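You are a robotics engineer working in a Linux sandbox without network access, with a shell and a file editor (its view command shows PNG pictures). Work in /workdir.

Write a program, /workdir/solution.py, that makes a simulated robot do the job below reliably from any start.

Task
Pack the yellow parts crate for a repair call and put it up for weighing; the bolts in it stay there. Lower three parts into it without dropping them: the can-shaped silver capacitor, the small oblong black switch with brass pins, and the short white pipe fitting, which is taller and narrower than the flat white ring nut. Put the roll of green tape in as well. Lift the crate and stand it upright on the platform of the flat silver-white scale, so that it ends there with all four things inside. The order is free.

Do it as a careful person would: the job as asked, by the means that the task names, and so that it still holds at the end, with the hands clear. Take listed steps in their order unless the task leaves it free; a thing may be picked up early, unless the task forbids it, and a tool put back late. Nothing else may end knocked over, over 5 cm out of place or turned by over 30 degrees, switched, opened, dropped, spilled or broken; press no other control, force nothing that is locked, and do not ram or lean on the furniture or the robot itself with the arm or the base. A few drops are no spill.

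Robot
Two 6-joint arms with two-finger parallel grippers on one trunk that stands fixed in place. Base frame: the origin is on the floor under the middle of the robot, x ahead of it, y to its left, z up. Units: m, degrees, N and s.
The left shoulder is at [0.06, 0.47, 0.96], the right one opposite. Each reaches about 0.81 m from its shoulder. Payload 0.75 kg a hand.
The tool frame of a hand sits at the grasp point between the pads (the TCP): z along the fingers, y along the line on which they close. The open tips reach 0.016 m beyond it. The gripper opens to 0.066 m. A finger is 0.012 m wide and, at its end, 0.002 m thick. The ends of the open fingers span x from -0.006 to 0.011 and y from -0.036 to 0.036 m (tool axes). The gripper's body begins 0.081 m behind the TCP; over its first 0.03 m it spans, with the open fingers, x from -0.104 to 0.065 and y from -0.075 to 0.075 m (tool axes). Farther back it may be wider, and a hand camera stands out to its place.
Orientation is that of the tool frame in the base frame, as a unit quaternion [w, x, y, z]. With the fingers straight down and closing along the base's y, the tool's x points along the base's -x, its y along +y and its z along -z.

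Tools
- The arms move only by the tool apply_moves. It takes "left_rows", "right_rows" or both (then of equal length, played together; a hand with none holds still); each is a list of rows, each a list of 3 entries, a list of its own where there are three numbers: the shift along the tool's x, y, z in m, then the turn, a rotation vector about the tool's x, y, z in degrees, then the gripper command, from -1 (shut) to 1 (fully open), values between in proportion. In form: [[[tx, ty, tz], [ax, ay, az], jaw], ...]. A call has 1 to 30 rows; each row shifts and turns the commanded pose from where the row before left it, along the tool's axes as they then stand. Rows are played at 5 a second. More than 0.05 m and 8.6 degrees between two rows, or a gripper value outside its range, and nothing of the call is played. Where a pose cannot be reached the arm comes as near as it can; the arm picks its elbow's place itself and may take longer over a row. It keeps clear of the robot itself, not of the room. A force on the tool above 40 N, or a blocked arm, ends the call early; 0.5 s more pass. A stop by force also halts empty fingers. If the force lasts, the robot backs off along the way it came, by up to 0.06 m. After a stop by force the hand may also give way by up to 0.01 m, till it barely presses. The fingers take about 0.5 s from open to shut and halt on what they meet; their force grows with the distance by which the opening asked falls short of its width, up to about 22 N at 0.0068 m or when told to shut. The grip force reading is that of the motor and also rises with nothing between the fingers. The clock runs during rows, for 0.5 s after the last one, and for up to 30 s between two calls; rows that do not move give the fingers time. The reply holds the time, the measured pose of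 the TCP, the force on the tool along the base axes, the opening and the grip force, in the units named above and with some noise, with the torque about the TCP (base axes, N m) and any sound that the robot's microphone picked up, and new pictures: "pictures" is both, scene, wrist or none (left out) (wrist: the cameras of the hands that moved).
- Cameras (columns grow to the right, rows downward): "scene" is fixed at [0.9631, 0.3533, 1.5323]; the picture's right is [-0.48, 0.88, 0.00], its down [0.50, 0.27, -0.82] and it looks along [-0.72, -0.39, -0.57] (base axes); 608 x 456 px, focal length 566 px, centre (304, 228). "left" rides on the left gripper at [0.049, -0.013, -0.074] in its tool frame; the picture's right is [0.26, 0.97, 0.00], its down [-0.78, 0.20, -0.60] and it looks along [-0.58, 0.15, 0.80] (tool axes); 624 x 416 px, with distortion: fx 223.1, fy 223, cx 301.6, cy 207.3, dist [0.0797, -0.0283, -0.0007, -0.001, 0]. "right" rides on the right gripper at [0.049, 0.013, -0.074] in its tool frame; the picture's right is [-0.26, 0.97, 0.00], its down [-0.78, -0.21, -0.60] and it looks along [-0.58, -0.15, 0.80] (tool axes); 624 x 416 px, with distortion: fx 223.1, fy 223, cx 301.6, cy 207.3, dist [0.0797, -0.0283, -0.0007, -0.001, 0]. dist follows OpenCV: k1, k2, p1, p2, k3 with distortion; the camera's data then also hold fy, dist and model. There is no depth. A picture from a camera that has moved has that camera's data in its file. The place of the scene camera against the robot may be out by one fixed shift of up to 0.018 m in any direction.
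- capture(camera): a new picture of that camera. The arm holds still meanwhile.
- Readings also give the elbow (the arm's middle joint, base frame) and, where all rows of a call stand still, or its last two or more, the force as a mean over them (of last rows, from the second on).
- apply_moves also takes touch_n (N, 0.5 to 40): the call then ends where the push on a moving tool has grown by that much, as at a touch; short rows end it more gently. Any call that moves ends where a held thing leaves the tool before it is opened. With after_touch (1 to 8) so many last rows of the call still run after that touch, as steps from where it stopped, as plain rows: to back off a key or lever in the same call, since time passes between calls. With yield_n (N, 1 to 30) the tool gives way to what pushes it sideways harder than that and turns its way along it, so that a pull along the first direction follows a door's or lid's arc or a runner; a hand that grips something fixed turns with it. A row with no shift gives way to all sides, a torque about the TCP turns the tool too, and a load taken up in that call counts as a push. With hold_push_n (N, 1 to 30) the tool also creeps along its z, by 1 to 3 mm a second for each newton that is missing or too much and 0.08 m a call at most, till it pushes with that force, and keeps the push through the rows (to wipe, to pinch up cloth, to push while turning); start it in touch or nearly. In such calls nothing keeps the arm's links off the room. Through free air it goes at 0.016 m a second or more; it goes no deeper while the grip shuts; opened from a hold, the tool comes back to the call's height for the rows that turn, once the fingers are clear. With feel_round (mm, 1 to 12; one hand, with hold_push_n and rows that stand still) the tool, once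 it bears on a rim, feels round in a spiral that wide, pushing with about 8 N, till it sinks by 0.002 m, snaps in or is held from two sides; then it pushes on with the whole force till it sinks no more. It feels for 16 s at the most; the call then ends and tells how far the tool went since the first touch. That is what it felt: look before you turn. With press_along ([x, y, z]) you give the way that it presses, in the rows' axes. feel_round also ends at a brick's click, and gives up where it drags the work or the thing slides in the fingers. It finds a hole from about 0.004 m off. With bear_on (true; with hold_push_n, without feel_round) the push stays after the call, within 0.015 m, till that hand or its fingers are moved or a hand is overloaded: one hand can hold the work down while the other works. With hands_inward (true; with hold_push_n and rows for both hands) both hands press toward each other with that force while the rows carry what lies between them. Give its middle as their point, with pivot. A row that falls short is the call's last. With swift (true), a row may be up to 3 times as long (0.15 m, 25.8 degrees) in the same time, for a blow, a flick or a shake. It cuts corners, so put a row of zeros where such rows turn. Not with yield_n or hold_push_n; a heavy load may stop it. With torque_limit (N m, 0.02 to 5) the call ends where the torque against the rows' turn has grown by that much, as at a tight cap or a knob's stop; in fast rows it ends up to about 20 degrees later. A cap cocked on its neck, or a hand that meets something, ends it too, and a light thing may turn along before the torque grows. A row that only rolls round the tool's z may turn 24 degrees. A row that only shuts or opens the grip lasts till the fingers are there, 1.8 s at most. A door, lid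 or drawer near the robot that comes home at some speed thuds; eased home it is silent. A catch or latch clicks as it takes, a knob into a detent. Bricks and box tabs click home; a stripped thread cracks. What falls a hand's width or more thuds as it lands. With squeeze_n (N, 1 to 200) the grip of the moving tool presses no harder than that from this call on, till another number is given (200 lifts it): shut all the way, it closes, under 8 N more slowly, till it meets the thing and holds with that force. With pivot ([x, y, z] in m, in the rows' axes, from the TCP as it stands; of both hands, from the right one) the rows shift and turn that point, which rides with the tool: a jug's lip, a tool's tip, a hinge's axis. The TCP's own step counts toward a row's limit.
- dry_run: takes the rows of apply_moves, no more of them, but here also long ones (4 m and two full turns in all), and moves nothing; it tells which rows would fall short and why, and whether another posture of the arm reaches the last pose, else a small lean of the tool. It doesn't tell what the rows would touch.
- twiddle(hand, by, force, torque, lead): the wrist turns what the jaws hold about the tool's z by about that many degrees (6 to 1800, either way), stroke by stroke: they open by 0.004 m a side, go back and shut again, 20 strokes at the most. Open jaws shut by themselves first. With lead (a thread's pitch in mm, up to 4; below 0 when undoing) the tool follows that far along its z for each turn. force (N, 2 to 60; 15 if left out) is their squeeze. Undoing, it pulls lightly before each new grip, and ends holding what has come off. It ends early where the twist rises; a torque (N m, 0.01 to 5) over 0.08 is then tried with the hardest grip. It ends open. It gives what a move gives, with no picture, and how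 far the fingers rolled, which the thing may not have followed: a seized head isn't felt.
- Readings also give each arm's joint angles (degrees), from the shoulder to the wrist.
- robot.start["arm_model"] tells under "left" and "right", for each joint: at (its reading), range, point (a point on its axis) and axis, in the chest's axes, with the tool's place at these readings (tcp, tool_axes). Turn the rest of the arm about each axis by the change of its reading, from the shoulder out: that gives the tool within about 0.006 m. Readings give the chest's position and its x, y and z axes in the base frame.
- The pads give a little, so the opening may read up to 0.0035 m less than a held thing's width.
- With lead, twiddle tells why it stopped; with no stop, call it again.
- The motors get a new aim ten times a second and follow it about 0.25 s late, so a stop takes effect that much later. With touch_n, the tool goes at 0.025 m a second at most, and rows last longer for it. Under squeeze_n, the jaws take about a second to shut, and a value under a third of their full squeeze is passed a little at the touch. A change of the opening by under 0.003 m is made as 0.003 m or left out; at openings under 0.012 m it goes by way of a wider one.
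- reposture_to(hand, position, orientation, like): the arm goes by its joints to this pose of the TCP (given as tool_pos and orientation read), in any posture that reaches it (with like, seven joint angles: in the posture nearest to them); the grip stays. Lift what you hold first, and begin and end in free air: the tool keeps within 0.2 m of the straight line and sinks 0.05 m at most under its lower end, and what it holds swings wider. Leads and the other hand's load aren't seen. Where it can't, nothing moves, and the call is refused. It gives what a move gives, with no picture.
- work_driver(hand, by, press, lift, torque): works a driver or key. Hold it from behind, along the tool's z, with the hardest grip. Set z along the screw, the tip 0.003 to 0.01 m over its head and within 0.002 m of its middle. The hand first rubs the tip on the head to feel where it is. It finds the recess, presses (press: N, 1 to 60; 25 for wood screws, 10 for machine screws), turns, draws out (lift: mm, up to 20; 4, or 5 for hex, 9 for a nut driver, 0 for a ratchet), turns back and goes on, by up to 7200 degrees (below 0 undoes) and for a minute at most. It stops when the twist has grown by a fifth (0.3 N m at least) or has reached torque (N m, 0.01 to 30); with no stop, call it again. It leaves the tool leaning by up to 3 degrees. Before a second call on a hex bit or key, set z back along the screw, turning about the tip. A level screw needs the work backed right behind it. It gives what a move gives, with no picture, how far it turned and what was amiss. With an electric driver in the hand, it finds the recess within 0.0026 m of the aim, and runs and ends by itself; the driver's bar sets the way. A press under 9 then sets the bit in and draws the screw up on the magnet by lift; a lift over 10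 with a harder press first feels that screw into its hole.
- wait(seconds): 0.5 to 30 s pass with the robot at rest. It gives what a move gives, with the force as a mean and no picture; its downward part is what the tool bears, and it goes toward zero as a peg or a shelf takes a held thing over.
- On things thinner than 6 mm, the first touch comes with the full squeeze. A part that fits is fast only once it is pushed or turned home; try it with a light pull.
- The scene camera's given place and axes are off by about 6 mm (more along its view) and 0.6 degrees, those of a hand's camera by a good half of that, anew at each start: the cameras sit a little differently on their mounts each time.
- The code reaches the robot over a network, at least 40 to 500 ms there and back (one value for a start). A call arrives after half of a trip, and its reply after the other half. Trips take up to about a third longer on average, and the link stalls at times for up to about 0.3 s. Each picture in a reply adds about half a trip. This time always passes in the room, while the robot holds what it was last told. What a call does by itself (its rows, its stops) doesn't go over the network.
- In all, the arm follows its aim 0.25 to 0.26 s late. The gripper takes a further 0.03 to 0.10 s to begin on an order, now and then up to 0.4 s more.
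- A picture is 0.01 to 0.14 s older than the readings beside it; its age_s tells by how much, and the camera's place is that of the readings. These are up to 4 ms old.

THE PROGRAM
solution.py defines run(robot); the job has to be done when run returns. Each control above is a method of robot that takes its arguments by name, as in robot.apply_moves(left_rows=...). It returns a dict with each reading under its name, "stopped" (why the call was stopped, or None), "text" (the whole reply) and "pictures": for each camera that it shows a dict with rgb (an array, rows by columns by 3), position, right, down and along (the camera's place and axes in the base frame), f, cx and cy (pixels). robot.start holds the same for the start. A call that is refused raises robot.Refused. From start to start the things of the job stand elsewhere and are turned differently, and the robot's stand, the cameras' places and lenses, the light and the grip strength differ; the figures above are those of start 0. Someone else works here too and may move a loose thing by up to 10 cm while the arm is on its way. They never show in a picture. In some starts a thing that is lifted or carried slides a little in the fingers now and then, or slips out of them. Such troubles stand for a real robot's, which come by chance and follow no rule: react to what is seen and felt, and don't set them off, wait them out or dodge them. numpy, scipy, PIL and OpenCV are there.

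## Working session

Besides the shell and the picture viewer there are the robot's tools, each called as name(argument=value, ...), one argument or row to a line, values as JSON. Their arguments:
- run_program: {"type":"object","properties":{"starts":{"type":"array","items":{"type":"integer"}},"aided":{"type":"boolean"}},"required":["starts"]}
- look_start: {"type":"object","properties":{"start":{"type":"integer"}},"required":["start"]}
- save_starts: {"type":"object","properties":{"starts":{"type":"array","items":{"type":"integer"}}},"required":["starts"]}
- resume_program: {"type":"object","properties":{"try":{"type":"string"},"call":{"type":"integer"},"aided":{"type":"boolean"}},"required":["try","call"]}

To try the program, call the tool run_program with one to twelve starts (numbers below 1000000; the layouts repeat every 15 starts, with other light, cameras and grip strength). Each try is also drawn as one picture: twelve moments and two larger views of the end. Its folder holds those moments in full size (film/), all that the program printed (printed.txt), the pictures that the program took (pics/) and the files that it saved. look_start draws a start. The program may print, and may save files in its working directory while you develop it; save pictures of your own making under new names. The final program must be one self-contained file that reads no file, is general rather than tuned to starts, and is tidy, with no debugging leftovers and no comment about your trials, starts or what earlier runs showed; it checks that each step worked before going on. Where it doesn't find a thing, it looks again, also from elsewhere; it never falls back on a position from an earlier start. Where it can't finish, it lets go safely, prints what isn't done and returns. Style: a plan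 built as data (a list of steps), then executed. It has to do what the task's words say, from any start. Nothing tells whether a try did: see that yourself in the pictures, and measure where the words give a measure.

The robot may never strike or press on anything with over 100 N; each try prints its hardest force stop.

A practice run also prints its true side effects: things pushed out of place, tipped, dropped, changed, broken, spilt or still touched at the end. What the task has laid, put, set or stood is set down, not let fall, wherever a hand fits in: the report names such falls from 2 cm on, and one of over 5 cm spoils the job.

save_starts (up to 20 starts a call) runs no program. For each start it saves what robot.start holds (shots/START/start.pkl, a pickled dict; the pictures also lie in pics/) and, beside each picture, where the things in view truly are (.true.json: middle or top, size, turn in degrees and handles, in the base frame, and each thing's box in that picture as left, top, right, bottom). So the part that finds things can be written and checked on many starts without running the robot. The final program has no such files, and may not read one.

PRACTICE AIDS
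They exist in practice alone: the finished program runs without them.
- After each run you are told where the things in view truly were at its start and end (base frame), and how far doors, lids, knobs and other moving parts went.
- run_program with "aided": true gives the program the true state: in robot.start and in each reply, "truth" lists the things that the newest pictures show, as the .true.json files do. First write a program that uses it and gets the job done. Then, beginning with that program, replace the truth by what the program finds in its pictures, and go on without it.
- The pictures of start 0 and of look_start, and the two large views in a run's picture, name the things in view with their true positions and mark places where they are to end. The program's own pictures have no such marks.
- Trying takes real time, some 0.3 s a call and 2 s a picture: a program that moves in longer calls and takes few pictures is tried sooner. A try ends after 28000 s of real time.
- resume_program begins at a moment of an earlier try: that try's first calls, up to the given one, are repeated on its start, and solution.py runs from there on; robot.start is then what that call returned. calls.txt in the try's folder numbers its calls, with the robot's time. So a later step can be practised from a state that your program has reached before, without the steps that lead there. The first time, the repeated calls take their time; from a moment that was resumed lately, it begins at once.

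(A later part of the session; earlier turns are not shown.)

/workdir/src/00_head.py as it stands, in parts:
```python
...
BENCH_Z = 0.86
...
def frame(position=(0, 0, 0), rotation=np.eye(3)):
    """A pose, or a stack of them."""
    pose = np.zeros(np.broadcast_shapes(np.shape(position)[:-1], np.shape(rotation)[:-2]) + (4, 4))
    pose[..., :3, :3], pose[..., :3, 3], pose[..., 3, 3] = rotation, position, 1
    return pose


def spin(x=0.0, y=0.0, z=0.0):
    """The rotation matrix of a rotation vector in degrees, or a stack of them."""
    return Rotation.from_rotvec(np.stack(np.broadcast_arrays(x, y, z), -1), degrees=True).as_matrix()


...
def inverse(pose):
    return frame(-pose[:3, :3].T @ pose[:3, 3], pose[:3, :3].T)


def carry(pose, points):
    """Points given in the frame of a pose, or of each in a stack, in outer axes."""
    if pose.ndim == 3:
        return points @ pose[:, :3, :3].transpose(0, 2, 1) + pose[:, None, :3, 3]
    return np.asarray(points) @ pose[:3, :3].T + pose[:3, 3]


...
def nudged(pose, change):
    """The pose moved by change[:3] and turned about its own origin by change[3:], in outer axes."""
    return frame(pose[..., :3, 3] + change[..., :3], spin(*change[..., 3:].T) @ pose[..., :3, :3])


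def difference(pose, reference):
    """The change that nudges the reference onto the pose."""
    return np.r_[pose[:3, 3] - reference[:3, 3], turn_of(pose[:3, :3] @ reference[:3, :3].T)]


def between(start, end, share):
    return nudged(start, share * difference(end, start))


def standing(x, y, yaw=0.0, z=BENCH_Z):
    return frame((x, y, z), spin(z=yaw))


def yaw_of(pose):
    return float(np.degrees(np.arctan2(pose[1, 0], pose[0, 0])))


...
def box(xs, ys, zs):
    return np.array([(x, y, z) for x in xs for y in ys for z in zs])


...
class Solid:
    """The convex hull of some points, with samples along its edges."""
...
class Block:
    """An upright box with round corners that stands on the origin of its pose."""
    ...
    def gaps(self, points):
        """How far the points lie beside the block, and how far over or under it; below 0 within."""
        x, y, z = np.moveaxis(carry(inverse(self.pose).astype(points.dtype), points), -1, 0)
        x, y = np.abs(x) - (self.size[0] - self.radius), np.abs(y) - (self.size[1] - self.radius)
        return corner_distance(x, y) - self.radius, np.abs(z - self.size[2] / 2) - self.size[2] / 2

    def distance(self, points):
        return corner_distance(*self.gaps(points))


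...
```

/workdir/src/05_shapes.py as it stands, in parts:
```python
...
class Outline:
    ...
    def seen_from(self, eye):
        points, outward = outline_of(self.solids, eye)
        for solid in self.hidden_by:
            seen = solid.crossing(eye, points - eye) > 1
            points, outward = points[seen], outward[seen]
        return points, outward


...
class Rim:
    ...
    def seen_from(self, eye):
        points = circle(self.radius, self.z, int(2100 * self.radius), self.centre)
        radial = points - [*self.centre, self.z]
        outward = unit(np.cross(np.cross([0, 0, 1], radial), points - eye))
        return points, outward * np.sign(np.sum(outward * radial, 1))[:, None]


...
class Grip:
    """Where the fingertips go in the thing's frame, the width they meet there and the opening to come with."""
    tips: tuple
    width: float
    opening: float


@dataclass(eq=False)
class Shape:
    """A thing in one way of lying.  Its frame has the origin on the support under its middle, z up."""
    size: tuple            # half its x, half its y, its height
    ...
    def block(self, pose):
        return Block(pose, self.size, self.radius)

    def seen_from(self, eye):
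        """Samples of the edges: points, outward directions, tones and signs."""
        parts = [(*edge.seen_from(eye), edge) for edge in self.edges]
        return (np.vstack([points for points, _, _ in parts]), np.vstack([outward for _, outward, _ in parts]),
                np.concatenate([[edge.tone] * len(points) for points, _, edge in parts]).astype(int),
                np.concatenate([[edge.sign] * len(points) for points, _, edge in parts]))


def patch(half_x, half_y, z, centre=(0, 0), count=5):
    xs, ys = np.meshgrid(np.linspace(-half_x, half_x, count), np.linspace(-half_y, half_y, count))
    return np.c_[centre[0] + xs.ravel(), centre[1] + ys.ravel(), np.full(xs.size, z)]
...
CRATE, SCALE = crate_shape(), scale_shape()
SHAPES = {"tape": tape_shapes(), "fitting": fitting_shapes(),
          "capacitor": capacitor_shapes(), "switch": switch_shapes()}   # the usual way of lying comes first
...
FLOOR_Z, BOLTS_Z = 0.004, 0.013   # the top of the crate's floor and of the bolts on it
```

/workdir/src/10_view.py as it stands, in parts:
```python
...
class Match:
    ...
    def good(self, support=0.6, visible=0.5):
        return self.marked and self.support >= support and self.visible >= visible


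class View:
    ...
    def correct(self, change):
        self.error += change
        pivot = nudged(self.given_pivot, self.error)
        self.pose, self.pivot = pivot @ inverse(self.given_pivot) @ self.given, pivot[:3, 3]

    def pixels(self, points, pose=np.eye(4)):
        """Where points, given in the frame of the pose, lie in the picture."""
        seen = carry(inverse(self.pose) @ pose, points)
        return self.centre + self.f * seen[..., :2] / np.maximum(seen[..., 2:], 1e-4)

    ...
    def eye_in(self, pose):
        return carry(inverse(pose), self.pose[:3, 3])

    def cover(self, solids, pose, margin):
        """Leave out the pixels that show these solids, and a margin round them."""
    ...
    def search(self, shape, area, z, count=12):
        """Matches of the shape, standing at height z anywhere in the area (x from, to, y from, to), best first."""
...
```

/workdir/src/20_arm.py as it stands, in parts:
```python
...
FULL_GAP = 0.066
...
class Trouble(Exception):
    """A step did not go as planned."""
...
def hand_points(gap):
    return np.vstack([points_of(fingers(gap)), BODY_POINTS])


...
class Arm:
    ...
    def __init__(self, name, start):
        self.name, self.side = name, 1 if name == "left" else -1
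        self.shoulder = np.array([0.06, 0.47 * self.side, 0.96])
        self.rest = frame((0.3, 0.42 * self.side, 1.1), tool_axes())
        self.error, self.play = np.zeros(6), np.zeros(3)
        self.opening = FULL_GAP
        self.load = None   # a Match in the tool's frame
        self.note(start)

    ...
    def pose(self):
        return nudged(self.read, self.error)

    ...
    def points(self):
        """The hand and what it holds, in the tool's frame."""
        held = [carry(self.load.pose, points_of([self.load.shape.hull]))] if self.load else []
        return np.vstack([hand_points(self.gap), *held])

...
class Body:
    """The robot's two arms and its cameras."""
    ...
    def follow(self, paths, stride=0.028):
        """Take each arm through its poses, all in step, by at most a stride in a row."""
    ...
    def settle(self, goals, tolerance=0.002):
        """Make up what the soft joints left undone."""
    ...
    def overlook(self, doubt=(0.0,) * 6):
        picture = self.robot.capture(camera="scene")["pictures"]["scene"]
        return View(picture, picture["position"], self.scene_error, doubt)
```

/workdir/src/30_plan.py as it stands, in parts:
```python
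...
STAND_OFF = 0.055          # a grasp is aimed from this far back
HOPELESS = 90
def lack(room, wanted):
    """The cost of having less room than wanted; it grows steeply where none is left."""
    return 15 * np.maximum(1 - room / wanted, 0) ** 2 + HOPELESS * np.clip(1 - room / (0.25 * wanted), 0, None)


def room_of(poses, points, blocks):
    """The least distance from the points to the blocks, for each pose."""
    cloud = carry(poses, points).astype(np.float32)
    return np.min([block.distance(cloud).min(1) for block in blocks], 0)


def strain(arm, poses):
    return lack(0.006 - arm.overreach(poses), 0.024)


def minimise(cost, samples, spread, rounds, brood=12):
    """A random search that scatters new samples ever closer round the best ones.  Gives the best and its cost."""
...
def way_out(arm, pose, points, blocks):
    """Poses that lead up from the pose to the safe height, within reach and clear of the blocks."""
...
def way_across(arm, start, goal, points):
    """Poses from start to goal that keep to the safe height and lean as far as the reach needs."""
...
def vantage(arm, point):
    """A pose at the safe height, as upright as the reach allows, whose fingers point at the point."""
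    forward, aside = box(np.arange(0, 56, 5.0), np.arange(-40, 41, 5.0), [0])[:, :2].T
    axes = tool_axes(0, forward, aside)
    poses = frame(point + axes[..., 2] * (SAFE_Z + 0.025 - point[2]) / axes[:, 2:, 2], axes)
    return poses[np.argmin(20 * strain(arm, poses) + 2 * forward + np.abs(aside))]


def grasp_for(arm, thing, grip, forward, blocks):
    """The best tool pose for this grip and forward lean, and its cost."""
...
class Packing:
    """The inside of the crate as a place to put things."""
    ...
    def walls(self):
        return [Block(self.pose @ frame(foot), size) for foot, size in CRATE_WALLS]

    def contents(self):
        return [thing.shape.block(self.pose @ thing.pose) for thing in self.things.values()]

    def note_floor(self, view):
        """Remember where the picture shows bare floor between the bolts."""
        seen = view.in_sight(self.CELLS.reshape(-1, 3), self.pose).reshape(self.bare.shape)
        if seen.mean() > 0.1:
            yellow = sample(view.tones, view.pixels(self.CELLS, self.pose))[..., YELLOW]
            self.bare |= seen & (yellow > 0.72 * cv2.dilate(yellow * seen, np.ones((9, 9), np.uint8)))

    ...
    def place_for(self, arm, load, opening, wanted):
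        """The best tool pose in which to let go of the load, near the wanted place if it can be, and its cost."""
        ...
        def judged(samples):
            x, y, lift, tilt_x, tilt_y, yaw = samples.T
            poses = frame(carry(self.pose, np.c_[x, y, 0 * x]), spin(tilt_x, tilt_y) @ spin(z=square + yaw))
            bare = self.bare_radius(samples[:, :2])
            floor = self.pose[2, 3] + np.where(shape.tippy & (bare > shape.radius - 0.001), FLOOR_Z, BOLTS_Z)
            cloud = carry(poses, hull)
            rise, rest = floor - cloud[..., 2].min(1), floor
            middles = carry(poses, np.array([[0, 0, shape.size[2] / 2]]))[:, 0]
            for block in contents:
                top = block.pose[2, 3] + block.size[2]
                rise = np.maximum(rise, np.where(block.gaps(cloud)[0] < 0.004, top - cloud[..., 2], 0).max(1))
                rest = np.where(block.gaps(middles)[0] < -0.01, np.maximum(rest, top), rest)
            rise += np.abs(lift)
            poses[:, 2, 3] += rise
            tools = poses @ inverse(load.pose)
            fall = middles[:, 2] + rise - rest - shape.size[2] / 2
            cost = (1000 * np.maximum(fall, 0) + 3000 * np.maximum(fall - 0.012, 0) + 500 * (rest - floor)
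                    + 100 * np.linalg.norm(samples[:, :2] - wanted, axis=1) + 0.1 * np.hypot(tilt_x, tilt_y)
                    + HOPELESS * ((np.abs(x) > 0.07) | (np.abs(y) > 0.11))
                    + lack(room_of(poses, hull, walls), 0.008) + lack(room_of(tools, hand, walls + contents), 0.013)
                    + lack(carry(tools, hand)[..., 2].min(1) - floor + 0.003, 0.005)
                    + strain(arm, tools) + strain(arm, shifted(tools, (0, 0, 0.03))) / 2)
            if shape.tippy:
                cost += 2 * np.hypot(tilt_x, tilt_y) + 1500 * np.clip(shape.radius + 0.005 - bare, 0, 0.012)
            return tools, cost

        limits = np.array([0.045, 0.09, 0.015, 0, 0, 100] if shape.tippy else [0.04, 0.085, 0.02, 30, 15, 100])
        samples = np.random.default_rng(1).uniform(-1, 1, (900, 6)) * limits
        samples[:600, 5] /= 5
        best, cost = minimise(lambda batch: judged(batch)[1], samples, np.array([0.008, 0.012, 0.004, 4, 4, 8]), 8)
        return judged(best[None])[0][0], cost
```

```bash
cd /workdir; python3 - <<'E'
p='src/00_head.py'; s=open(p).read()
s=s.replace('''        x, y, z = np.moveaxis(carry(inverse(self.pose).astype(points.dtype), points), -1, 0)
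''','''        x, y, z = (points @ row[:3] + row[3] for row in inverse(self.pose)[:3].astype(points.dtype))
''')
open(p,'w').write(s)
p='src/30_plan.py'; s=open(p).read()
s=s.replace('''    cloud = carry(poses, points).astype(np.float32)
    return np.min([block.distance(cloud).min(1) for block in blocks], 0)
''','''    cloud = carry(poses, points).astype(np.float32)
    room = np.full(cloud.shape[:2], 0.03, np.float32)
    for block in blocks:
        near = np.abs(cloud[..., 2] - block.pose[2, 3] - block.size[2] / 2) < block.size[2] / 2 + 0.025
        room[near] = np.minimum(room[near], block.distance(cloud[near]))
    return room.min(1)
''') if 0 else s.replace('''    cloud = carry(poses, points).astype(np.float32)
    return np.min([block.distance(cloud).min(1) for block in blocks], 0)
''','''    cloud = carry(poses, points).astype(np.float32).reshape(-1, 3)
    return np.min([block.distance(cloud).reshape(len(poses), -1).min(1) for block in blocks], 0)
''')
a=s.index("        limits = np.array([0.045")
s=s[:a]+'''        limits = np.array([0.045, 0.09, 0.01, 0, 0, 45] if shape.tippy else [0.04, 0.085, 0.015, 30, 12, 45])
        found = []
        for yaw, narrow in ((0, 0.2), (65, 1), (-65, 1)):
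            samples = np.random.default_rng(1).uniform(-1, 1, (700, 6)) * limits * [1, 1, 1, 1, 1, narrow]
            found.append(minimise(lambda batch: judged(batch)[1], samples + [0, 0, 0, 0, 0, yaw],
                                  np.array([0.008, 0.012, 0.004, 5, 4, 8]), 9))
            if found[-1][1] < 12:
                break
        best, cost = min(found, key=lambda result: result[1])
        return judged(best[None])[0][0], cost
'''
s=s.replace("cost += 2 * np.hypot(tilt_x, tilt_y) + 1500 * np.clip(shape.radius + 0.005 - bare, 0, 0.012)","cost += (2 * np.hypot(tilt_x, tilt_y) + 1500 * np.clip(shape.radius + 0.005 - bare, 0, 0.012)\n                         + 1000 * (rest - floor))")
open(p,'w').write(s)
E
cd dev; (python3 p1.py 1,2,3,4,5,6,7 > o1.txt & python3 p1.py 8,10,11,12,13,14 > o2.txt; wait); cat o1.txt o2.txt
```

```text
layout 1 [ 0.352 -0.032] -4
   switch    left  fw10 cg  4.8 cp  1.2 at [18. 11. 13.] tool [ 2. 10. -4.] tilt 0 room 12.6 way 12.6 over -15.2 n 15 t 0.9 0.2 3
   tape      right fw10 cg  0.0 cp  1.0 at [ 29. -43.  14.] tool [-3.  9. -0.] tilt 1 room 12.9 way 11.7 over -48.3 n 14 t 9.0 0.1 10
   capacitor left  fw10 cg  0.0 cp 19.4 at [-4. 80. 15.] tool [90. 10. -0.] tilt 0 room 13.4 way 13.4 over -15.5 n 14 t 7.3 0.3 5
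   fitting   right fw20 cg  0.1 cp 14.3 at [ 12. -54.  32.] tool [106.  20.  -1.] tilt 1 room 14.1 way 14.1 over -83.1 n 13 t 22.5 0.0 10
layout 2 [ 0.354 -0.056] -13
   switch    left  fw10 cg  2.9 cp  8.6 at [16.  1. 17.] tool [ 3. 11. -9.] tilt 9 room 10.9 way 10.9 over -14.6 n 15 t 3.1 0.2 5
   tape      right fw10 cg  0.2 cp  4.6 at [ 29. -51.  14.] tool [-4.  9. -2.] tilt 2 room 8.3 way 8.3 over -38.6 n 15 t 20.3 0.0 10
   capacitor left  fw20 cg  0.0 cp 13.7 at [-1. 44.  4.] tool [ 7. 20.  0.] tilt 0 room 10.8 way 10.8 over -14.8 n 15 t 6.8 0.2 5
   fitting   right fw 0 cg  0.0 cp 14.0 at [ 10. -59.  32.] tool [-7.  1.  0.] tilt 1 room 17.7 way 17.7 over -19.1 n 13 t 25.0 0.0 10
layout 3 [ 0.37 -0.05] 0
   switch    left  fw20 cg  0.6 cp  9.2 at [21. 19. 15.] tool [ 1. 18. -3.] tilt 3 room 5.1 way 5.1 over -15.5 n 15 t 3.3 0.3 5
   tape      right fw10 cg  0.0 cp  0.4 at [ 31. -40.  13.] tool [ 2. 10.  0.] tilt 0 room 12.1 way 12.1 over -45.4 n 14 t 19.4 0.0 10
   capacitor left  fw 0 cg  2.0 cp 21.1 at [-4. 77. 13.] tool [90.  0. -0.] tilt 0 room 8.0 way 8.0 over -16.5 n 14 t 11.5 0.3 5
   fitting   right fw 0 cg  0.0 cp  1.2 at [-30. -75.  13.] tool [-101.    0.   -0.] tilt 0 room 11.0 way 11.0 over -18.8 n 14 t 25.9 0.1 10
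layout 4 [ 0.32 -0.05] 0
   switch    left  fw10 cg  0.6 cp  1.0 at [16. 17. 13.] tool [-0. 10. -0.] tilt 0 room 13.3 way 13.3 over -14.9 n 15 t 3.3 0.2 5
   tape      right fw10 cg  0.0 cp  0.5 at [ 29. -38.  13.] tool [-0. 10.  0.] tilt 0 room 14.7 way 12.3 over -64.9 n 14 t 10.6 0.0 10
   capacitor left  fw10 cg  0.1 cp 17.2 at [-6. 87.  5.] tool [89. 12.  0.] tilt 2 room 7.7 way 7.7 over -14.9 n 15 t 14.4 0.2 6
   fitting   right fw10 cg  0.1 cp  7.3 at [-30. -74.  19.] tool [87. -0. -1.] tilt 10 room 13.8 way 13.8 over -54.4 n 14 t 21.0 0.1 10
layout 5 [ 0.37 -0.1 ] 0
   switch    left  fw 0 cg  0.2 cp 21.7 at [ 19. -29.  25.] tool [ -4.   3. -34.] tilt 34 room 7.5 way 7.5 over -15.0 n 14 t 2.2 0.2 4
   tape      right fw10 cg  0.0 cp 15.0 at [24. 34. 19.] tool [ 4.  5. 11.] tilt 12 room 12.0 way 12.0 over -19.4 n 14 t 15.3 0.0 10
   capacitor left  fw10 cg  1.1 cp 32.6 at [-16.  69.  13.] tool [-91.  10.  -0.] tilt 0 room 4.6 way 4.6 over -10.8 n 14 t 5.9 0.3 5
   fitting   right fw 0 cg  1.2 cp  7.3 at [-30. -73.  17.] tool [11. -5.  2.] tilt 6 room 7.6 way 7.6 over -49.6 n 14 t 12.2 0.1 10
layout 6 [ 0.311 -0.046] -172
   switch    left  fw 0 cg  0.8 cp  0.9 at [21. 23. 13.] tool [ 0. -0.  0.] tilt 0 room 11.9 way 11.1 over -16.2 n 15 t 1.7 0.2 5
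   tape      right fw 0 cg  0.1 cp  6.8 at [ 28. -36.  18.] tool [-1.  0. -9.] tilt 9 room 10.5 way 10.5 over -23.2 n 14 t 15.3 0.0 10
   capacitor left  fw45 cg  0.0 cp  8.9 at [ 2. 88.  4.] tool [-88.  45.  -0.] tilt 0 room 8.6 way 8.6 over -20.9 n 15 t 10.8 0.0 6
   fitting   right fw 0 cg  0.1 cp 14.9 at [ 13. -48.  32.] tool [12.  2.  2.] tilt 2 room 21.8 way 21.8 over -29.7 n 13 t 20.4 0.0 10
layout 7 [ 0.365 -0.061] 0
   switch    left  fw10 cg  0.0 cp 10.8 at [ 13. -10.  18.] tool [ -2.  10. -16.] tilt 15 room 9.7 way 9.7 over -15.0 n 15 t 1.5 0.2 3
   tape      right fw 0 cg  0.1 cp  9.8 at [ 20. -78.  14.] tool [-4. -1.  1.] tilt 2 room 7.0 way 7.0 over -33.7 n 14 t 9.3 0.0 10
   capacitor left  fw20 cg  0.0 cp 11.3 at [ 2. 40.  4.] tool [-0. 20.  0.] tilt 0 room 10.9 way 10.9 over -16.3 n 15 t 1.9 0.2 5
   fitting   right fw 0 cg  0.0 cp 12.6 at [ -0. -74.  32.] tool [21.  0. -0.] tilt 0 room 18.2 way 18.2 over -37.9 n 13 t 4.3 0.0 10
layout 8 [ 0.37 -0.05] 0
   switch    left  fw 0 cg  1.2 cp 11.4 at [ 20. -14.  18.] tool [  0.  -0. -17.] tilt 17 room 11.0 way 9.7 over -15.4 n 14 t 3.6 0.2 5
   tape      right fw 0 cg  0.1 cp 12.0 at [  5. -75.  18.] tool [-32.  -2.   8.] tilt 8 room 8.1 way 8.1 over -56.7 n 14 t 10.6 0.0 10
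   capacitor left  fw10 cg  1.2 cp 11.0 at [ 2. 41.  4.] tool [-85.  10.  -0.] tilt 0 room 16.2 way 16.2 over -15.7 n 15 t 7.8 0.3 6
   fitting   right fw20 cg  0.0 cp 11.2 at [-15. -73.  32.] tool [-91.  20.   2.] tilt 2 room 13.5 way 13.5 over -17.5 n 13 t 25.3 0.2 10
layout 10 [ 0.373 -0.055] -178
   switch    left  fw10 cg  0.9 cp 13.2 at [18. 27. 22.] tool [ -0.   1. -10.] tilt 13 room 9.5 way 9.4 over -15.2 n 14 t 3.4 0.2 4
   tape      right fw10 cg  0.9 cp  3.2 at [ 30. -45.  13.] tool [ 3. 10. -0.] tilt 0 room 7.9 way 7.9 over -18.3 n 14 t 17.5 0.0 10
   capacitor left  fw 0 cg  0.1 cp  7.8 at [ 2. 89.  4.] tool [79. -0.  0.] tilt 0 room 11.7 way 11.7 over -16.0 n 15 t 10.0 0.2 7
   fitting   right fw 0 cg  0.0 cp 14.5 at [ 17. -60.  32.] tool [-100.    0.    0.] tilt 0 room 13.9 way 13.9 over -22.1 n 13 t 26.3 0.0 10
layout 11 [ 0.354 -0.03 ] -180
   switch    left  fw10 cg  1.5 cp  0.4 at [19. 22. 13.] tool [-6. 10.  0.] tilt 0 room 14.4 way 12.8 over -16.0 n 15 t 2.7 0.2 5
   tape      right fw 0 cg  0.0 cp  6.8 at [ 29. -38.  18.] tool [ -2.   1. -10.] tilt 10 room 11.2 way 11.2 over -18.8 n 14 t 21.5 0.1 10
   capacitor left  fw45 cg  0.0 cp  9.3 at [ 2. 89.  4.] tool [-88.  45.  -0.] tilt 0 room 8.8 way 8.8 over -54.3 n 15 t 9.8 0.1 5
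   fitting   right fw 0 cg  0.8 cp  7.8 at [-31. -71.  18.] tool [-35.  -2.  -2.] tilt 3 room 9.1 way 9.1 over -16.5 n 14 t 23.6 0.2 10
layout 12 [ 0.37 -0.05] 0
   switch    left  fw10 cg  4.2 cp 17.4 at [ 15. -31.  22.] tool [-24.   9. -27.] tilt 30 room 8.5 way 8.5 over -14.8 n 14 t 4.4 0.2 5
   tape      right fw10 cg  0.0 cp 15.7 at [ 7. 48. 15.] tool [30.  6. -1.] tilt 4 room 6.1 way 6.1 over -15.5 n 14 t 23.4 0.1 10
   capacitor left  fw32 cg  0.1 cp 32.9 at [  1. -64.  14.] tool [-85.  32.   0.] tilt 0 room 11.9 way 11.9 over -16.2 n 14 t 13.3 0.2 5
   fitting   right fw 0 cg  0.1 cp 20.3 at [-8. -8. 39.] tool [-4.  1. -1.] tilt 2 room 25.0 way 25.0 over -15.6 n 13 t 15.0 0.2 10
layout 13 [ 0.364 -0.001] 0
   switch    left  fw10 cg  0.6 cp  0.7 at [20. 16. 13.] tool [ 5. 10.  0.] tilt 0 room 14.4 way 13.0 over -16.2 n 15 t 1.2 0.2 4
   tape      right fw10 cg  0.6 cp  0.5 at [ 31. -41.  13.] tool [ 2. 10. -0.] tilt 0 room 12.3 way 12.3 over -17.5 n 14 t 9.4 0.1 10
   capacitor left  fw20 cg  0.2 cp 12.1 at [ 1. 87.  4.] tool [89. 20.  0.] tilt 0 room 12.9 way 12.9 over -15.0 n 15 t 7.1 0.3 5
   fitting   right fw 0 cg  0.0 cp  6.3 at [-31. -74.  18.] tool [98. -4.  1.] tilt 4 room 10.6 way 10.6 over -15.2 n 14 t 15.3 0.1 10
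layout 14 [ 0.351 -0.021] 166
   switch    left  fw 0 cg  0.7 cp  1.4 at [20. 28. 13.] tool [ 0. -0. -0.] tilt 0 room 11.5 way 10.3 over -16.1 n 15 t 2.1 0.2 5
   tape      right fw 0 cg  1.9 cp  3.6 at [ 27. -45.  13.] tool [-0. -0.  0.] tilt 0 room 7.6 way 7.6 over -15.8 n 14 t 20.4 0.1 10
   capacitor left  fw32 cg  0.1 cp  8.6 at [ 3. 90.  5.] tool [-86.  32.  -0.] tilt 0 room 10.4 way 10.4 over -52.7 n 15 t 3.9 0.1 5
   fitting   right fw 0 cg  0.1 cp 14.1 at [ 11. -57.  32.] tool [38.  1. -0.] tilt 1 room 14.9 way 14.9 over -15.8 n 13 t 18.1 0.0 10
```

```bash
cd /workdir; sed -i 's/return lack(0.006 - arm.overreach(poses), 0.024)/return lack(0.005 - arm.overreach(poses), 0.016)/' src/30_plan.py; cd dev; python3 -m cProfile -s tottime p1.py 12 | head -30; python3 -c "
import os; print({k:v for k,v in os.environ.items() if 'THREAD' in k})"
```

```text
layout 12 [ 0.37 -0.05] 0
   switch    left  fw 0 cg  7.7 cp 13.7 at [29. 15. 19.] tool [-91.   3.  10.] tilt 4 room 4.9 way 4.9 over -8.8 n 14 t 1.4 0.1 5
   tape      right fw 0 cg  0.4 cp 10.3 at [ 15. -75.  17.] tool [23.  0.  6.] tilt 6 room 8.0 way 8.0 over -48.8 n 15 t 3.4 0.1 10
   capacitor left  fw20 cg  0.1 cp 19.9 at [-14.  -2.   4.] tool [-106.   20.   -0.] tilt 0 room 7.9 way 7.9 over -9.6 n 15 t 2.2 0.2 5
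   fitting   right fw10 cg  0.1 cp 12.7 at [ -2. -73.  32.] tool [-56.  13.   3.] tilt 4 room 12.8 way 12.8 over -14.6 n 13 t 4.6 0.1 10
         2059907 function calls (2045215 primitive calls) in 12.427 seconds

   Ordered by: internal time

   ncalls  tottime  percall  cumtime  percall filename:lineno(function)
    38716    4.718    0.000    4.718    0.000 00_head.py:162(corner_distance)
    83472    2.250    0.000    2.250    0.000 00_head.py:154(<genexpr>)
     5871    2.011    0.000    2.013    0.000 00_head.py:41(carry)
    20868    1.023    0.000    5.921    0.000 00_head.py:152(gaps)
    55096    0.360    0.000    0.360    0.000 {method 'reduce' of 'numpy.ufunc' objects}
      890    0.173    0.000    8.816    0.010 30_plan.py:125(judged)
      232    0.153    0.001    0.392    0.002 00_head.py:104(__init__)
     8860    0.110    0.000    0.266    0.000 00_head.py:28(spin)
    25013    0.084    0.000    0.084    0.000 {method 'astype' of 'numpy.ndarray' objects}
    26792    0.084    0.000    0.182    0.000 00_head.py:21(frame)
    21826    0.076    0.000    0.209    0.000 00_head.py:37(inverse)
    34172    0.075    0.000    0.125    0.000 _linalg.py:2623(norm)
     2182    0.065    0.000    0.422    0.000 20_arm.py:83(overreach)
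     2182    0.050    0.000    0.078    0.000 20_arm.py:76(joints)
    11674    0.050    0.000    0.068    0.000 _stride_tricks_impl.py:340(_broadcast_to)
    27196    0.047    0.000    0.146    0.000 00_head.py:78(unit)
     5306    0.047    0.000    0.069    0.000 30_plan.py:12(lack)
    35660    0.042    0.000    0.046    0.000 _stride_tricks_impl.py:413(_broadcast_shape)
      890    0.036    0.000    0.036    0.000 {distanceTransform}
     8860    0.035    0.000    0.041    0.000 shape_base.py:380(stack)
{}
```

```bash
cd /workdir; python3 - <<'E'
p='src/00_head.py'; s=open(p).read()
s=s.replace('''        x, y, z = (points @ row[:3] + row[3] for row in inverse(self.pose)[:3].astype(points.dtype))
''','''        local = cv2.transform(points.reshape(-1, 1, 3).astype(np.float32, copy=False), inverse(self.pose)[:3])
        x, y, z = (part.reshape(points.shape[:-1]) for part in cv2.split(local))
''')
open(p,'w').write(s)
p='src/30_plan.py'; s=open(p).read()
s=s.replace('''    cloud = carry(poses, points).astype(np.float32).reshape(-1, 3)
    return np.min([block.distance(cloud).reshape(len(poses), -1).min(1) for block in blocks], 0)
''','''    cloud = carry(poses.astype(np.float32), points.astype(np.float32))
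    return np.min([block.distance(cloud).min(1) for block in blocks], 0)
''').replace("return 15 * np.maximum","return 24 * np.maximum")
open(p,'w').write(s)
E
cat > src/40_job.py <<'E'


# ---------------------------------------------------------------------------------------------
# The job
# ---------------------------------------------------------------------------------------------

BENCH_AREA = (0.18, 0.7, -0.52, 0.52)
LOOKOUTS = [(0.36, 0.24), (0.36, -0.24), (0.56, 0.2), (0.56, -0.24), (0.42, 0.42), (0.42, -0.42), (0.52, 0.0)]
RESTING = (0.006, 0.006, 0.001, 0.3, 0.3, 3)      # how loosely the pose of a thing at rest is known
FROM_NEAR = (16, 10, 6, 4, 3)                     # the reaches of a fit, in pixels


def around(pose, radius):
    return pose[0, 3] - radius, pose[0, 3] + radius, pose[1, 3] - radius, pose[1, 3] + radius


def apart(one, other):
    return np.linalg.norm(one[:3, 3] - other[:3, 3])


def best_match(view, shapes, area, levels=(BENCH_Z,), support=0.55, visible=0.5):
    """The best good match of one of the shapes in the area, or None."""
    matches = [match for shape in shapes for z in levels for match in view.search(shape, area, z)
               if match.good(support, visible)]
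    return max(matches, key=lambda match: match.support, default=None)


class Job:
    """What is known of the bench, and the skills that the plan is made of."""

    def __init__(self, robot):
        self.body = Body(robot)
        self.crate = Packing()
        self.scale = None
        self.loose = {}   # Matches of the things that lie outside the crate

    # ----- Moving among the things -----

    def blocks(self, but=None):
        blocks = [Block(standing(0.5, 0, z=0), (1, 1, BENCH_Z - 0.015))]
        blocks += [thing.shape.block(thing.pose) for name, thing in self.loose.items() if name != but]
        if self.scale is not None:
            blocks.append(SCALE.block(self.scale))
        if self.crate.pose is not None:
            blocks += self.crate.walls() + [self.crate.block_of(name) for name in self.crate.things if name != but]
        return blocks

    def arm_near(self, point):
        return min(self.body.arms, key=lambda arm: np.linalg.norm(point - arm.shoulder))

    def rise(self, arm, but=None):
        path = way_out(arm, arm.pose, arm.points(), self.blocks(but))
        if path:
            self.body.follow({arm: path}, 0.014)

    def travel(self, arm, goal):
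        """Go over everything to a pose at the safe height, with the other arm out of the way."""
        for mover in sorted(self.body.arms, key=lambda mover: mover is arm):
            target = goal if mover is arm else mover.rest
            if mover is arm or apart(mover.pose, target) > 0.05:
                self.rise(mover)
                self.body.follow({mover: way_across(mover, mover.pose, target, mover.points())})

    def park(self):
        for arm in self.body.arms:
            if apart(arm.pose, arm.rest) > 0.05:
                self.rise(arm)
                self.body.follow({arm: way_across(arm, arm.pose, arm.rest, arm.points())})

    def way_in(self, arm, goal, points, but=None):
        return way_out(arm, goal, points, self.blocks(but))[::-1] + [goal]

    # ----- Looking -----

    def screened(self, view):
        """The view with the crate's walls as blinds."""
        view.blinds = [(Solid(box((-x, x), (-y, y), (0, z)), spacing=1), wall.pose)
                       for wall in self.crate.walls() for x, y, z in [wall.size]]
        return view

    def look(self, arm):
        """A picture of the hand's camera.  What the hand holds is measured anew, and then left out."""
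        view = self.body.look(arm)
        if arm.load:
            doubt, view.doubt = view.doubt, np.zeros(6)
            match = view.fit(arm.load.shape, arm.pose @ arm.load.pose, (0.004, 0.004, 0.004, 6, 6, 6), (24, *FROM_NEAR))
            trace('held', match, arm.pose @ arm.load.pose, view)
            if match.support > 0.45:
                arm.load = replace(match, pose=inverse(arm.pose) @ match.pose)
            view.doubt = doubt
            view.cover([arm.load.shape.hull], arm.pose @ arm.load.pose, 5)
        return view

    def look_from_above(self, point, arm=None):
        arm = arm or self.arm_near(point)
        self.travel(arm, vantage(arm, point))
        return self.look(arm)

    def sight_crate(self, view, looseness=RESTING):
        """Bring the crate's pose and the camera's error up to date.  Tells how far the crate seems to have moved."""
        view.blinds = []
        match = view.fit(CRATE, self.crate.pose, looseness, FROM_NEAR)
        trace('crate', match, self.crate.pose, view)
        if not match.good(0.6, 0.15):
            match = best_match(view, [CRATE], around(self.crate.pose, 0.13), support=0.6, visible=0.25)
        if not match:
            raise Trouble("the crate is not where it was")
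        moved = apart(match.pose, self.crate.pose)
        view.correct(match.correction)
        self.crate.pose = match.pose
        self.crate.note_floor(self.screened(view))
        return moved

    def views_of_bench(self):
        """Pictures from more and more places."""
        self.park()
        yield self.body.overlook()
        for x, y in LOOKOUTS:
            yield self.look_from_above(np.array([x, y, BENCH_Z]))

    def find_large(self, name, shape, support):
        for view in self.views_of_bench():
            match = best_match(view, [shape], BENCH_AREA, support=support, visible=0.4)
            trace(name, match, None, view)
            if match:
                return match.pose
        raise Trouble(f"the {name} is not to be seen")

    def survey(self):
        """Find the crate, learn the cameras' errors from it, and note where the rest seems to be."""
        self.crate.pose = self.find_large("crate", CRATE, 0.6)
        for arm, looseness in zip(self.body.arms, ((0.02, 0.02, 0.0005, 0.1, 0.1, 3), (0.004, 0.004, 0.0005, 0.1, 0.1, 1))):
            view = self.look_from_above(self.crate.pose[:3, 3] - [0.03, 0, 0], arm)
            view.doubt = np.array([0.005, 0.005, 0.006, 3, 3, 3])
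            rough = view.fit(CRATE, self.crate.pose, looseness, (40, 25, *FROM_NEAR))
            if rough.good():
                view.correct(rough.correction)
                self.crate.pose = rough.pose
            self.sight_crate(view, (0.001, 0.001, 0.0002, 0.1, 0.1, 0.3))
        self.park()
        view = self.body.overlook((0.015, 0.015, 0.015, 0.6, 0.6, 0.6))
        match = view.fit(CRATE, self.crate.pose, np.zeros(6), (25, *FROM_NEAR))
        trace('scene', match, self.crate.pose, view)
        if match.good():
            view.correct(match.correction)
        view.doubt = np.zeros(6)
        scale = best_match(self.screened(view), [SCALE], BENCH_AREA, support=0.5, visible=0.4)
        trace('scale', scale, None, view)
        self.scale = scale and scale.pose
        for name, shapes in SHAPES.items():
            match = best_match(view, shapes[:1], BENCH_AREA, support=0.4)
            trace(name, match, None, view)
            if match:
                self.loose[name] = match

    def spot(self, view, name, pose, radius):
        """The thing, if it lies outside the crate within the radius of the pose."""
        levels = [BENCH_Z]
        if self.scale is not None and SCALE.block(self.scale).gaps(pose[:3, 3])[0] < radius:
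            levels.append(BENCH_Z + SCALE.size[2])
        for shapes in (SHAPES[name][:1], SHAPES[name]):
            match = best_match(self.screened(view), shapes, around(pose, radius), levels)
            if match and CRATE.block(self.crate.pose).gaps(match.pose[:3, 3])[0] > 0:
                trace(name, match, pose, view)
                return match
        return None

    def guesses(self, name):
        """Poses near which the thing may be, the likeliest first."""
        if name in self.loose:
            yield self.loose.pop(name).pose
        for view in self.views_of_bench():
            for shapes in (SHAPES[name][:1], SHAPES[name][1:]):
                match = best_match(self.screened(view), shapes, BENCH_AREA, support=0.48)
                if match:
                    yield match.pose

    def locate(self, name):
        """Find the thing and see it from close by.  Its neighbours are looked over too."""
        for guess in self.guesses(name):
            view = self.look_from_above(guess[:3, 3])
            match = self.spot(view, name, guess, 0.03) or self.spot(view, name, guess, 0.13)
            if match:
                view.correct(match.correction)
                for other, thing in self.loose.items():
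                    if apart(thing.pose, match.pose) < 0.2:
                        self.loose[other] = self.spot(view, other, thing.pose, 0.03) or thing
                self.loose[name] = match
                return match
        raise Trouble(f"the {name} is not to be seen")

    # ----- Packing -----

    def wanted(self, place):
        """A place given as seen from the robot, in the crate's frame."""
        return np.array(place) * np.sign(self.crate.pose[0, 0])

    def choose_grasp(self, name, place):
        """The arm, grip and tool pose that serve best for both taking the thing and putting it in."""
        thing, grasps, best = self.loose[name], [], None
        for arm in self.body.arms:
            for grip in thing.shape.grips:
                for forward in (10, 0, 20, 32, 45):
                    grasps.append((*grasp_for(arm, thing, grip, forward, self.blocks(name)), arm, grip))
        least = 2 * HOPELESS
        for pose, cost, arm, grip in sorted(grasps, key=lambda grasp: round(grasp[1] / 3)):
            if cost < min(HOPELESS, least - 4):
                load = replace(thing, pose=inverse(pose) @ thing.pose)
                cost += self.crate.place_for(arm, load, grip.release, self.wanted(place))[1]
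                if cost < least:
                    least, best = cost, (arm, grip, load)
        if not best:
            raise Trouble(f"no hand gets at the {name}")
        print('grasp', name, best[0].name, round(least, 1))
        return best

    def pick(self, name, place):
        self.locate(name)
        arm, grip, load = self.choose_grasp(name, place)
        stand_off = self.loose[name].pose @ inverse(load.pose) @ frame((0, 0, -STAND_OFF))
        path = self.way_in(arm, stand_off, hand_points(grip.opening))
        arm.opening = grip.opening
        self.travel(arm, path[0])
        self.body.follow({arm: path})
        for _ in range(3):
            view, seen = self.look(arm), self.loose[name]
            match = best_match(self.screened(view), [seen.shape], around(seen.pose, 0.02), [seen.pose[2, 3]], 0.45)
            trace('aim', match, seen.pose, view)
            if not match:
                raise Trouble(f"the {name} is not where it was")
            view.correct(match.correction)
            self.loose[name] = replace(match, pose=match.shape.turned_like(match.pose, seen.pose))
            grasp = self.loose[name].pose @ inverse(load.pose)
            stand_off = grasp @ frame((0, 0, -STAND_OFF))
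            if apart(stand_off, arm.pose) < 0.012:
                break
            self.body.follow({arm: [stand_off]}, 0.014)
        self.body.follow({arm: [between(stand_off, grasp, 0.3), grasp]}, 0.01)
        self.body.settle({arm: grasp})
        self.body.grip([arm], 0)
        print('gap', name, arm.gap, (1000 * difference(arm.pose, grasp)[:3]).round(1))
        if not 0.4 * grip.width < arm.gap < grip.width + 0.008:
            raise Trouble(f"the fingers missed the {name}")
        arm.load, arm.release = replace(load, pose=inverse(arm.pose) @ self.loose[name].pose), grip.release
        self.rise(arm, but=name)
        return arm

    def plan_put(self, arm, place):
        """The way down to the best place for the arm's load, in the crate's frame."""
        goal, cost = self.crate.place_for(arm, arm.load, arm.release, self.wanted(place))
        print('put', round(cost, 1), (1000 * (inverse(self.crate.pose) @ goal @ arm.load.pose)[:3, 3]).round())
        if cost > 1.5 * HOPELESS:
            raise Trouble("there is no room in the crate")
        return inverse(self.crate.pose) @ np.array(self.way_in(arm, goal, arm.points()))

    def put(self, arm, name, place):
        path = self.plan_put(arm, place)
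        for _ in range(4):
            held = arm.load.pose
            self.travel(arm, self.crate.pose @ path[0])
            moved = self.sight_crate(self.look(arm))
            if moved < 0.015 and arm.load.shape.shift_between(held, arm.load.pose) < 0.004:
                break
            path = self.plan_put(arm, place)
        held, half = arm.load.pose, len(path) // 3
        self.body.follow({arm: self.crate.pose @ path[:half + 1]}, 0.014)
        if self.sight_crate(self.look(arm)) > 0.012 or arm.load.shape.shift_between(held, arm.load.pose) > 0.006:
            raise Trouble("something has shifted on the way down")
        self.body.follow({arm: self.crate.pose @ path[half:]}, 0.01)
        goal = self.crate.pose @ path[-1]
        print('down', (1000 * difference(arm.pose, goal)[:3]).round(1))
        if arm.pose[2, 3] < goal[2, 3] + 0.012:
            self.body.settle({arm: goal}, 0.003)
        load = arm.load
        middle = carry(inverse(self.crate.pose) @ arm.pose @ load.pose, (0, 0, load.shape.size[2] / 2))
        self.crate.things[name] = replace(load, pose=standing(
            *middle[:2], yaw_of(inverse(self.crate.pose) @ arm.pose @ load.pose), self.crate.level_at(middle)))
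        del self.loose[name]
        arm.load = None
        self.body.grip([arm], arm.release)
        self.rise(arm, but=name)

    def pack(self, name, place):
        arm = next((arm for arm in self.body.arms if arm.load), None) or self.pick(name, place)
        self.put(arm, name, place)
        view = self.look(arm)
        self.sight_crate(view)
        thing = self.crate.things[name]
        match = view.fit(thing.shape, self.crate.pose @ thing.pose, (0.008, 0.008, 0.005, 8, 8, 10), FROM_NEAR)
        trace('packed', match, self.crate.pose @ thing.pose, view)
E
cat > src/90_run.py <<'E'


PLAN = [("survey",), ("pack", "switch", (0.02, 0.02)), ("pack", "tape", (0.03, -0.04)),
        ("pack", "capacitor", (0.03, 0.085)), ("pack", "fitting", (-0.03, -0.075)), ("park",)]


def run(robot):
    job = Job(robot)
    for skill, *arguments in PLAN:
        print('STEP', skill, arguments)
        getattr(job, skill)(*arguments)
E
cat > dev/trace.py <<'E'


import pickle
_count = [0]
def trace(tag, match, expected, view):
    _count[0] += 1
    if match is None:
        print(f'{_count[0]:3d} {tag} none'); P = None
    else:
        d = difference(match.pose, expected) * [1e3, 1e3, 1e3, 1, 1, 1] if expected is not None else np.zeros(0)
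        print(f'{_count[0]:3d} {tag} {match.support:.2f}/{match.visible:.2f}/{int(match.marked)}', match.pose[:3, 3].round(4), round(yaw_of(match.pose)),
              'd', d.round(1), 'c', (match.correction * [1e3, 1e3, 1e3, 1, 1, 1]).round(1), 'e', (view.error * [1e3, 1e3, 1e3, 1, 1, 1]).round(1))
        P = frame(view.pivot) @ inverse(nudged(frame(view.pivot), match.correction)) @ match.pose
    im = (view.rgb * (0.6 + 0.4 * view.clear[..., None])).clip(0, 255).astype(np.uint8)
    if P is not None:
        for u in view.pixels(match.shape.seen_from(view.eye_in(P))[0], P).round().astype(int):
            if 0 <= u[0] < im.shape[1] and 0 <= u[1] < im.shape[0]: im[u[1], u[0]] = (255, 0, 0)
    cv2.putText(im, f'{_count[0]} {tag}', (4, 18), 0, 0.6, (0, 255, 255), 2)
    cv2.imwrite(f't{_count[0]:03d}.jpg', im[..., ::-1], [cv2.IMWRITE_JPEG_QUALITY, 92])
np.set_printoptions(precision=4, suppress=True, linewidth=200)
E
cat > dev/build.sh <<'E'
cd /workdir; cat src/*.py dev/trace.py > solution.py; python3 -c "import ast;ast.parse(open('solution.py').read())"
E
python3 - <<'E'
p='/workdir/src/05_shapes.py'; s=open(p).read()
s=s.replace('''    width: float
    opening: float
''','''    width: float
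    opening: float

    @property
    def release(self):
        return min(self.width + 0.016, self.opening)
''')
s=s.replace('''        return Block(pose, self.size, self.radius)
''','''        return Block(pose, self.size, self.radius)

    def turned_like(self, pose, other):
        """The same as the pose for this shape, but with a yaw as near as may be to the other's."""
        turn = yaw_of(inverse(pose) @ other)
        return pose @ frame(rotation=spin(z=turn if self.round else 180 * round(turn / 180)))

    def shift_between(self, one, other):
        """How far any part of the shape lies off between two poses."""
        return np.linalg.norm(carry(self.turned_like(one, other), self.hull.corners)
                              - carry(other, self.hull.corners), axis=1).max()
''')
open(p,'w').write(s)
p='/workdir/src/30_plan.py'; s=open(p).read()
s=s.replace('''    def contents(self):
        return [thing.shape.block(self.pose @ thing.pose) for thing in self.things.values()]
''','''    def block_of(self, name):
        return self.things[name].shape.block(self.pose @ self.things[name].pose)

    def contents(self):
        return [self.block_of(name) for name in self.things]

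    def level_at(self, point):
        """The height, in the crate's frame, at which a thing with its middle at this point comes to rest."""
        return max([BOLTS_Z] + [thing.pose[2, 3] + thing.shape.size[2] for thing in self.things.values()
                                if thing.shape.block(thing.pose).gaps(point)[0] < -0.01])
''')
open(p,'w').write(s)
p='/workdir/src/20_arm.py'; s=open(p).read()
s=s.replace("        self.opening = FULL_GAP\n","        self.opening = self.release = FULL_GAP\n")
open(p,'w').write(s)
E
sh dev/build.sh; cd dev; python3 p1.py 12,5
```

```text
layout 12 [ 0.37 -0.05] 0
   switch    left  fw10 cg  4.2 cp 18.5 at [ 14. -31.  22.] tool [-25.   9. -26.] tilt 30 room 8.3 way 8.3 over -9.6 n 14 t 1.9 0.2 5
   tape      right fw 0 cg  0.5 cp 15.2 at [17. 39. 19.] tool [-0. -2. 11.] tilt 11 room 13.2 way 13.2 over -10.5 n 15 t 5.3 0.1 10
   capacitor left  fw 0 cg  0.1 cp 28.5 at [-12.  84.  14.] tool [-89.  -4.   1.] tilt 4 room 8.0 way 8.0 over -9.2 n 14 t 3.0 0.2 5
   fitting   right fw10 cg  0.1 cp  4.1 at [-29. -73.  16.] tool [76.  5.  1.] tilt 5 room 11.0 way 11.0 over -63.7 n 14 t 4.8 0.1 10
layout 5 [ 0.37 -0.1 ] 0
   switch    left  fw 0 cg  0.2 cp 19.9 at [ 20. -25.  23.] tool [ -0.   1. -31.] tilt 31 room 8.3 way 8.3 over -8.6 n 14 t 1.5 0.2 4
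   tape      right fw10 cg  0.0 cp 15.4 at [23. 37. 20.] tool [ 6.  7. 12.] tilt 12 room 12.2 way 12.2 over -30.2 n 14 t 5.4 0.0 10
   capacitor left  fw10 cg  1.1 cp 36.3 at [-19.  71.  17.] tool [-90.  10.   0.] tilt 0 room 5.4 way 5.4 over -10.6 n 14 t 3.0 0.3 5
   fitting   right fw 0 cg  0.0 cp  7.2 at [-29. -75.  19.] tool [96. -9.  0.] tilt 9 room 11.5 way 11.5 over -36.5 n 14 t 5.3 0.1 10
```

run_program(
  starts=[0],
)

```text
start 0: the program crashed; ended at 107 s after 47 calls; force stops 0; side effects: insulating tape c is still touched; picture: runs/008_start0/film.png
truly, at the start (base frame, m): run capacitor middle [0.375, 0.168, 0.909], turned -57.0 degrees; parts bin middle [0.37, 0.0, 0.922], turned 0.0 degrees; pressure switch middle [0.427, 0.279, 0.873], turned -99.0 degrees; union tailpiece middle [0.411, -0.318, 0.881], turned 115.0 degrees; insulating tape middle [0.413, -0.18, 0.869], turned -8.0 degrees; kitchen scale pan top [0.55, 0.018, 0.878], turned 0.0 degrees; hex bolt middle [0.34, 0.063, 0.869], turned 13.0 degrees; hex bolt middle [0.343, -0.066, 0.869], turned -18.0 degrees; hex bolt middle [0.341, 0.023, 0.869], turned -10.0 degrees; hex bolt middle [0.395, 0.065, 0.869], turned 24.0 degrees; hex bolt middle [0.346, -0.026, 0.869], turned 2.0 degrees; hex bolt middle [0.401, -0.072, 0.869], turned -4.0 degrees; hex bolt middle [0.392, -0.023, 0.869], turned 2.0 degrees; kitchen scale middle [0.55, 0.0, 0.869], turned 0.0 degrees
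truly, at the end (base frame, m): run capacitor middle [0.375, 0.168, 0.909], turned -57.0 degrees; parts bin middle [0.37, 0.0, 0.922], turned 0.0 degrees; pressure switch middle [0.39, 0.017, 0.885], turned -177.0 degrees; union tailpiece middle [0.411, -0.318, 0.881], turned 115.0 degrees; insulating tape middle [0.395, -0.063, 0.989], turned -91.0 degrees; kitchen scale pan top [0.55, 0.018, 0.878], turned 0.0 degrees; hex bolt middle [0.392, -0.023, 0.869], turned 2.0 degrees; hex bolt middle [0.402, -0.072, 0.869], turned -4.0 degrees; hex bolt middle [0.346, -0.026, 0.869], turned 2.0 degrees; hex bolt middle [0.343, -0.066, 0.869], turned -18.0 degrees; hex bolt middle [0.341, 0.023, 0.869], turned -10.0 degrees; hex bolt middle [0.395, 0.065, 0.869], turned 24.0 degrees; hex bolt middle [0.34, 0.063, 0.869], turned 13.0 degrees; kitchen scale middle [0.55, 0.0, 0.869], turned 0.0 degrees; kitchen scale tare button middle [0.605, -0.086, 0.879], slid to -0.0 (shut 0.0, open 0.002); flange nut middle [0.701, -0.146, 0.863], turned -90.0 degrees
truly, parts that move: kitchen scale tare button slides from 0 (shut) to 2 (open) mm: -0 at the start, -0 to -0 on the way, -0 at the end
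[ 0.5 -0.3 -0.5  0.1 -0.5 -0. ] e [-1.8  0.5  0.8  0.3  1.7  0.4]
 17 packed 1.00/0.48/1 [0.3965 0.0091 0.8709] -178 d [ 5.3 -3.2  1.9 -2.   3.1  3. ] c [-0.7  0.4 -0.7  0.1  0.1 -0. ] e [-1.2  0.2  0.3  0.4  1.3  0.4]
STEP pack ['tape', (0.03, -0.04)]
 18 tape 1.00/1.00/1 [ 0.4147 -0.1839  0.8598] 1 d [-7.  -0.1 -0.6  0.1 -1.   1.7] c [ 0.   0.   0.5  0.1  0.3 -0. ] e [ 1.  -3.9 -5.9  0.8 -1.5  0.5]
 19 fitting 0.99/1.00/1 [ 0.4096 -0.3199  0.8599] 3 d [-9.2  2.3 -0.5  0.9 -0.6 11.7] c [ 0.   0.   0.2 -0.2  0.2 -0. ] e [ 1.  -3.9 -5.4  0.9 -1.2  0.5]
grasp tape right 3.9
 20 aim 0.97/0.92/1 [ 0.4131 -0.1882  0.8591] 3 d [-1.6 -4.3 -0.6  1.   0.2  1.7] c [-0.  -0.   1.4 -0.4  0.2 -0. ] e [ 1.  -3.9 -5.4  0.9 -1.2  0.5]
gap tape 0.0136 [-1.7  0.6 -0.6]
put 2.9 [ 28. -68.  13.]
 21 held 0.99/0.55/1 [ 0.3964 -0.073   1.033 ] -76 d [-6.1  2.2 -0.9 -0.8 -0.9  0.7] c [0. 0. 0. 0. 0. 0.] e [ 1.  -3.9 -4.   0.5 -1.1  0.5]
 22 crate 1.00/0.29/1 [ 0.3728 -0.0048  0.8556] -1 d [-1.3  0.8  0.   0.  -0.  -0. ] c [ 0.3 -0.2 -0.2 -0.2 -0.  -0. ] e [ 1.  -3.9 -4.   0.5 -1.1  0.5]
put 2.4 [ 29. -63.  13.]
 23 held 0.98/0.54/1 [ 0.4018 -0.0715  1.035 ] -63 d [ 0.4 -0.5  0.7  0.1  0.1  1. ] c [0. 0. 0. 0. 0. 0.] e [ 1.3 -4.1 -4.1  0.3 -1.1  0.5]
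 24 crate 1.00/0.30/1 [ 0.3727 -0.0053  0.8556] -1 d [-0.1 -0.5  0.   0.  -0.   0. ] c [ 0.   0.1 -0.1 -0.1  0.  -0. ] e [ 1.3 -4.1 -4.1  0.3 -1.1  0.5]
 25 held 0.98/0.53/1 [ 0.3938 -0.0701  0.9773] -65 d [ 0.5 -0.2 -0.8  0.1 -0.1  1.9] c [0. 0. 0. 0. 0. 0.] e [ 1.3 -4.  -4.2  0.2 -1.   0.5]
 26 crate 1.00/0.13/1 [ 0.3722 -0.006   0.8557] -1 d [-0.5 -0.7  0.1 -0.  -0.   0. ] c [ 0.1  0.2 -1.   0.1  0.1 -0. ] e [ 1.3 -4.  -4.2  0.2 -1.   0.5]
Traceback (most recent call last):
  File "solution.py", line 1207, in run
    getattr(job, skill)(*arguments)
    ~~~~~~~~~~~~~~~~~~~^^^^^^^^^^^^
  File "solution.py", line 1191, in pack
    self.put(arm, name, place)
    ~~~~~~~~^^^^^^^^^^^^^^^^^^
  File "solution.py", line 1173, in put
    if self.sight_crate(self.look(arm)) > 0.012 or arm.load.shape.shift_between(held, arm.load.pose) > 0.006:
       ~~~~~~~~~~~~~~~~^^^^^^^^^^^^^^^^
  File "solution.py", line 1013, in sight_crate
    raise Trouble("the crate is not where it was")
<run_path>.Trouble: the crate is not where it was
```

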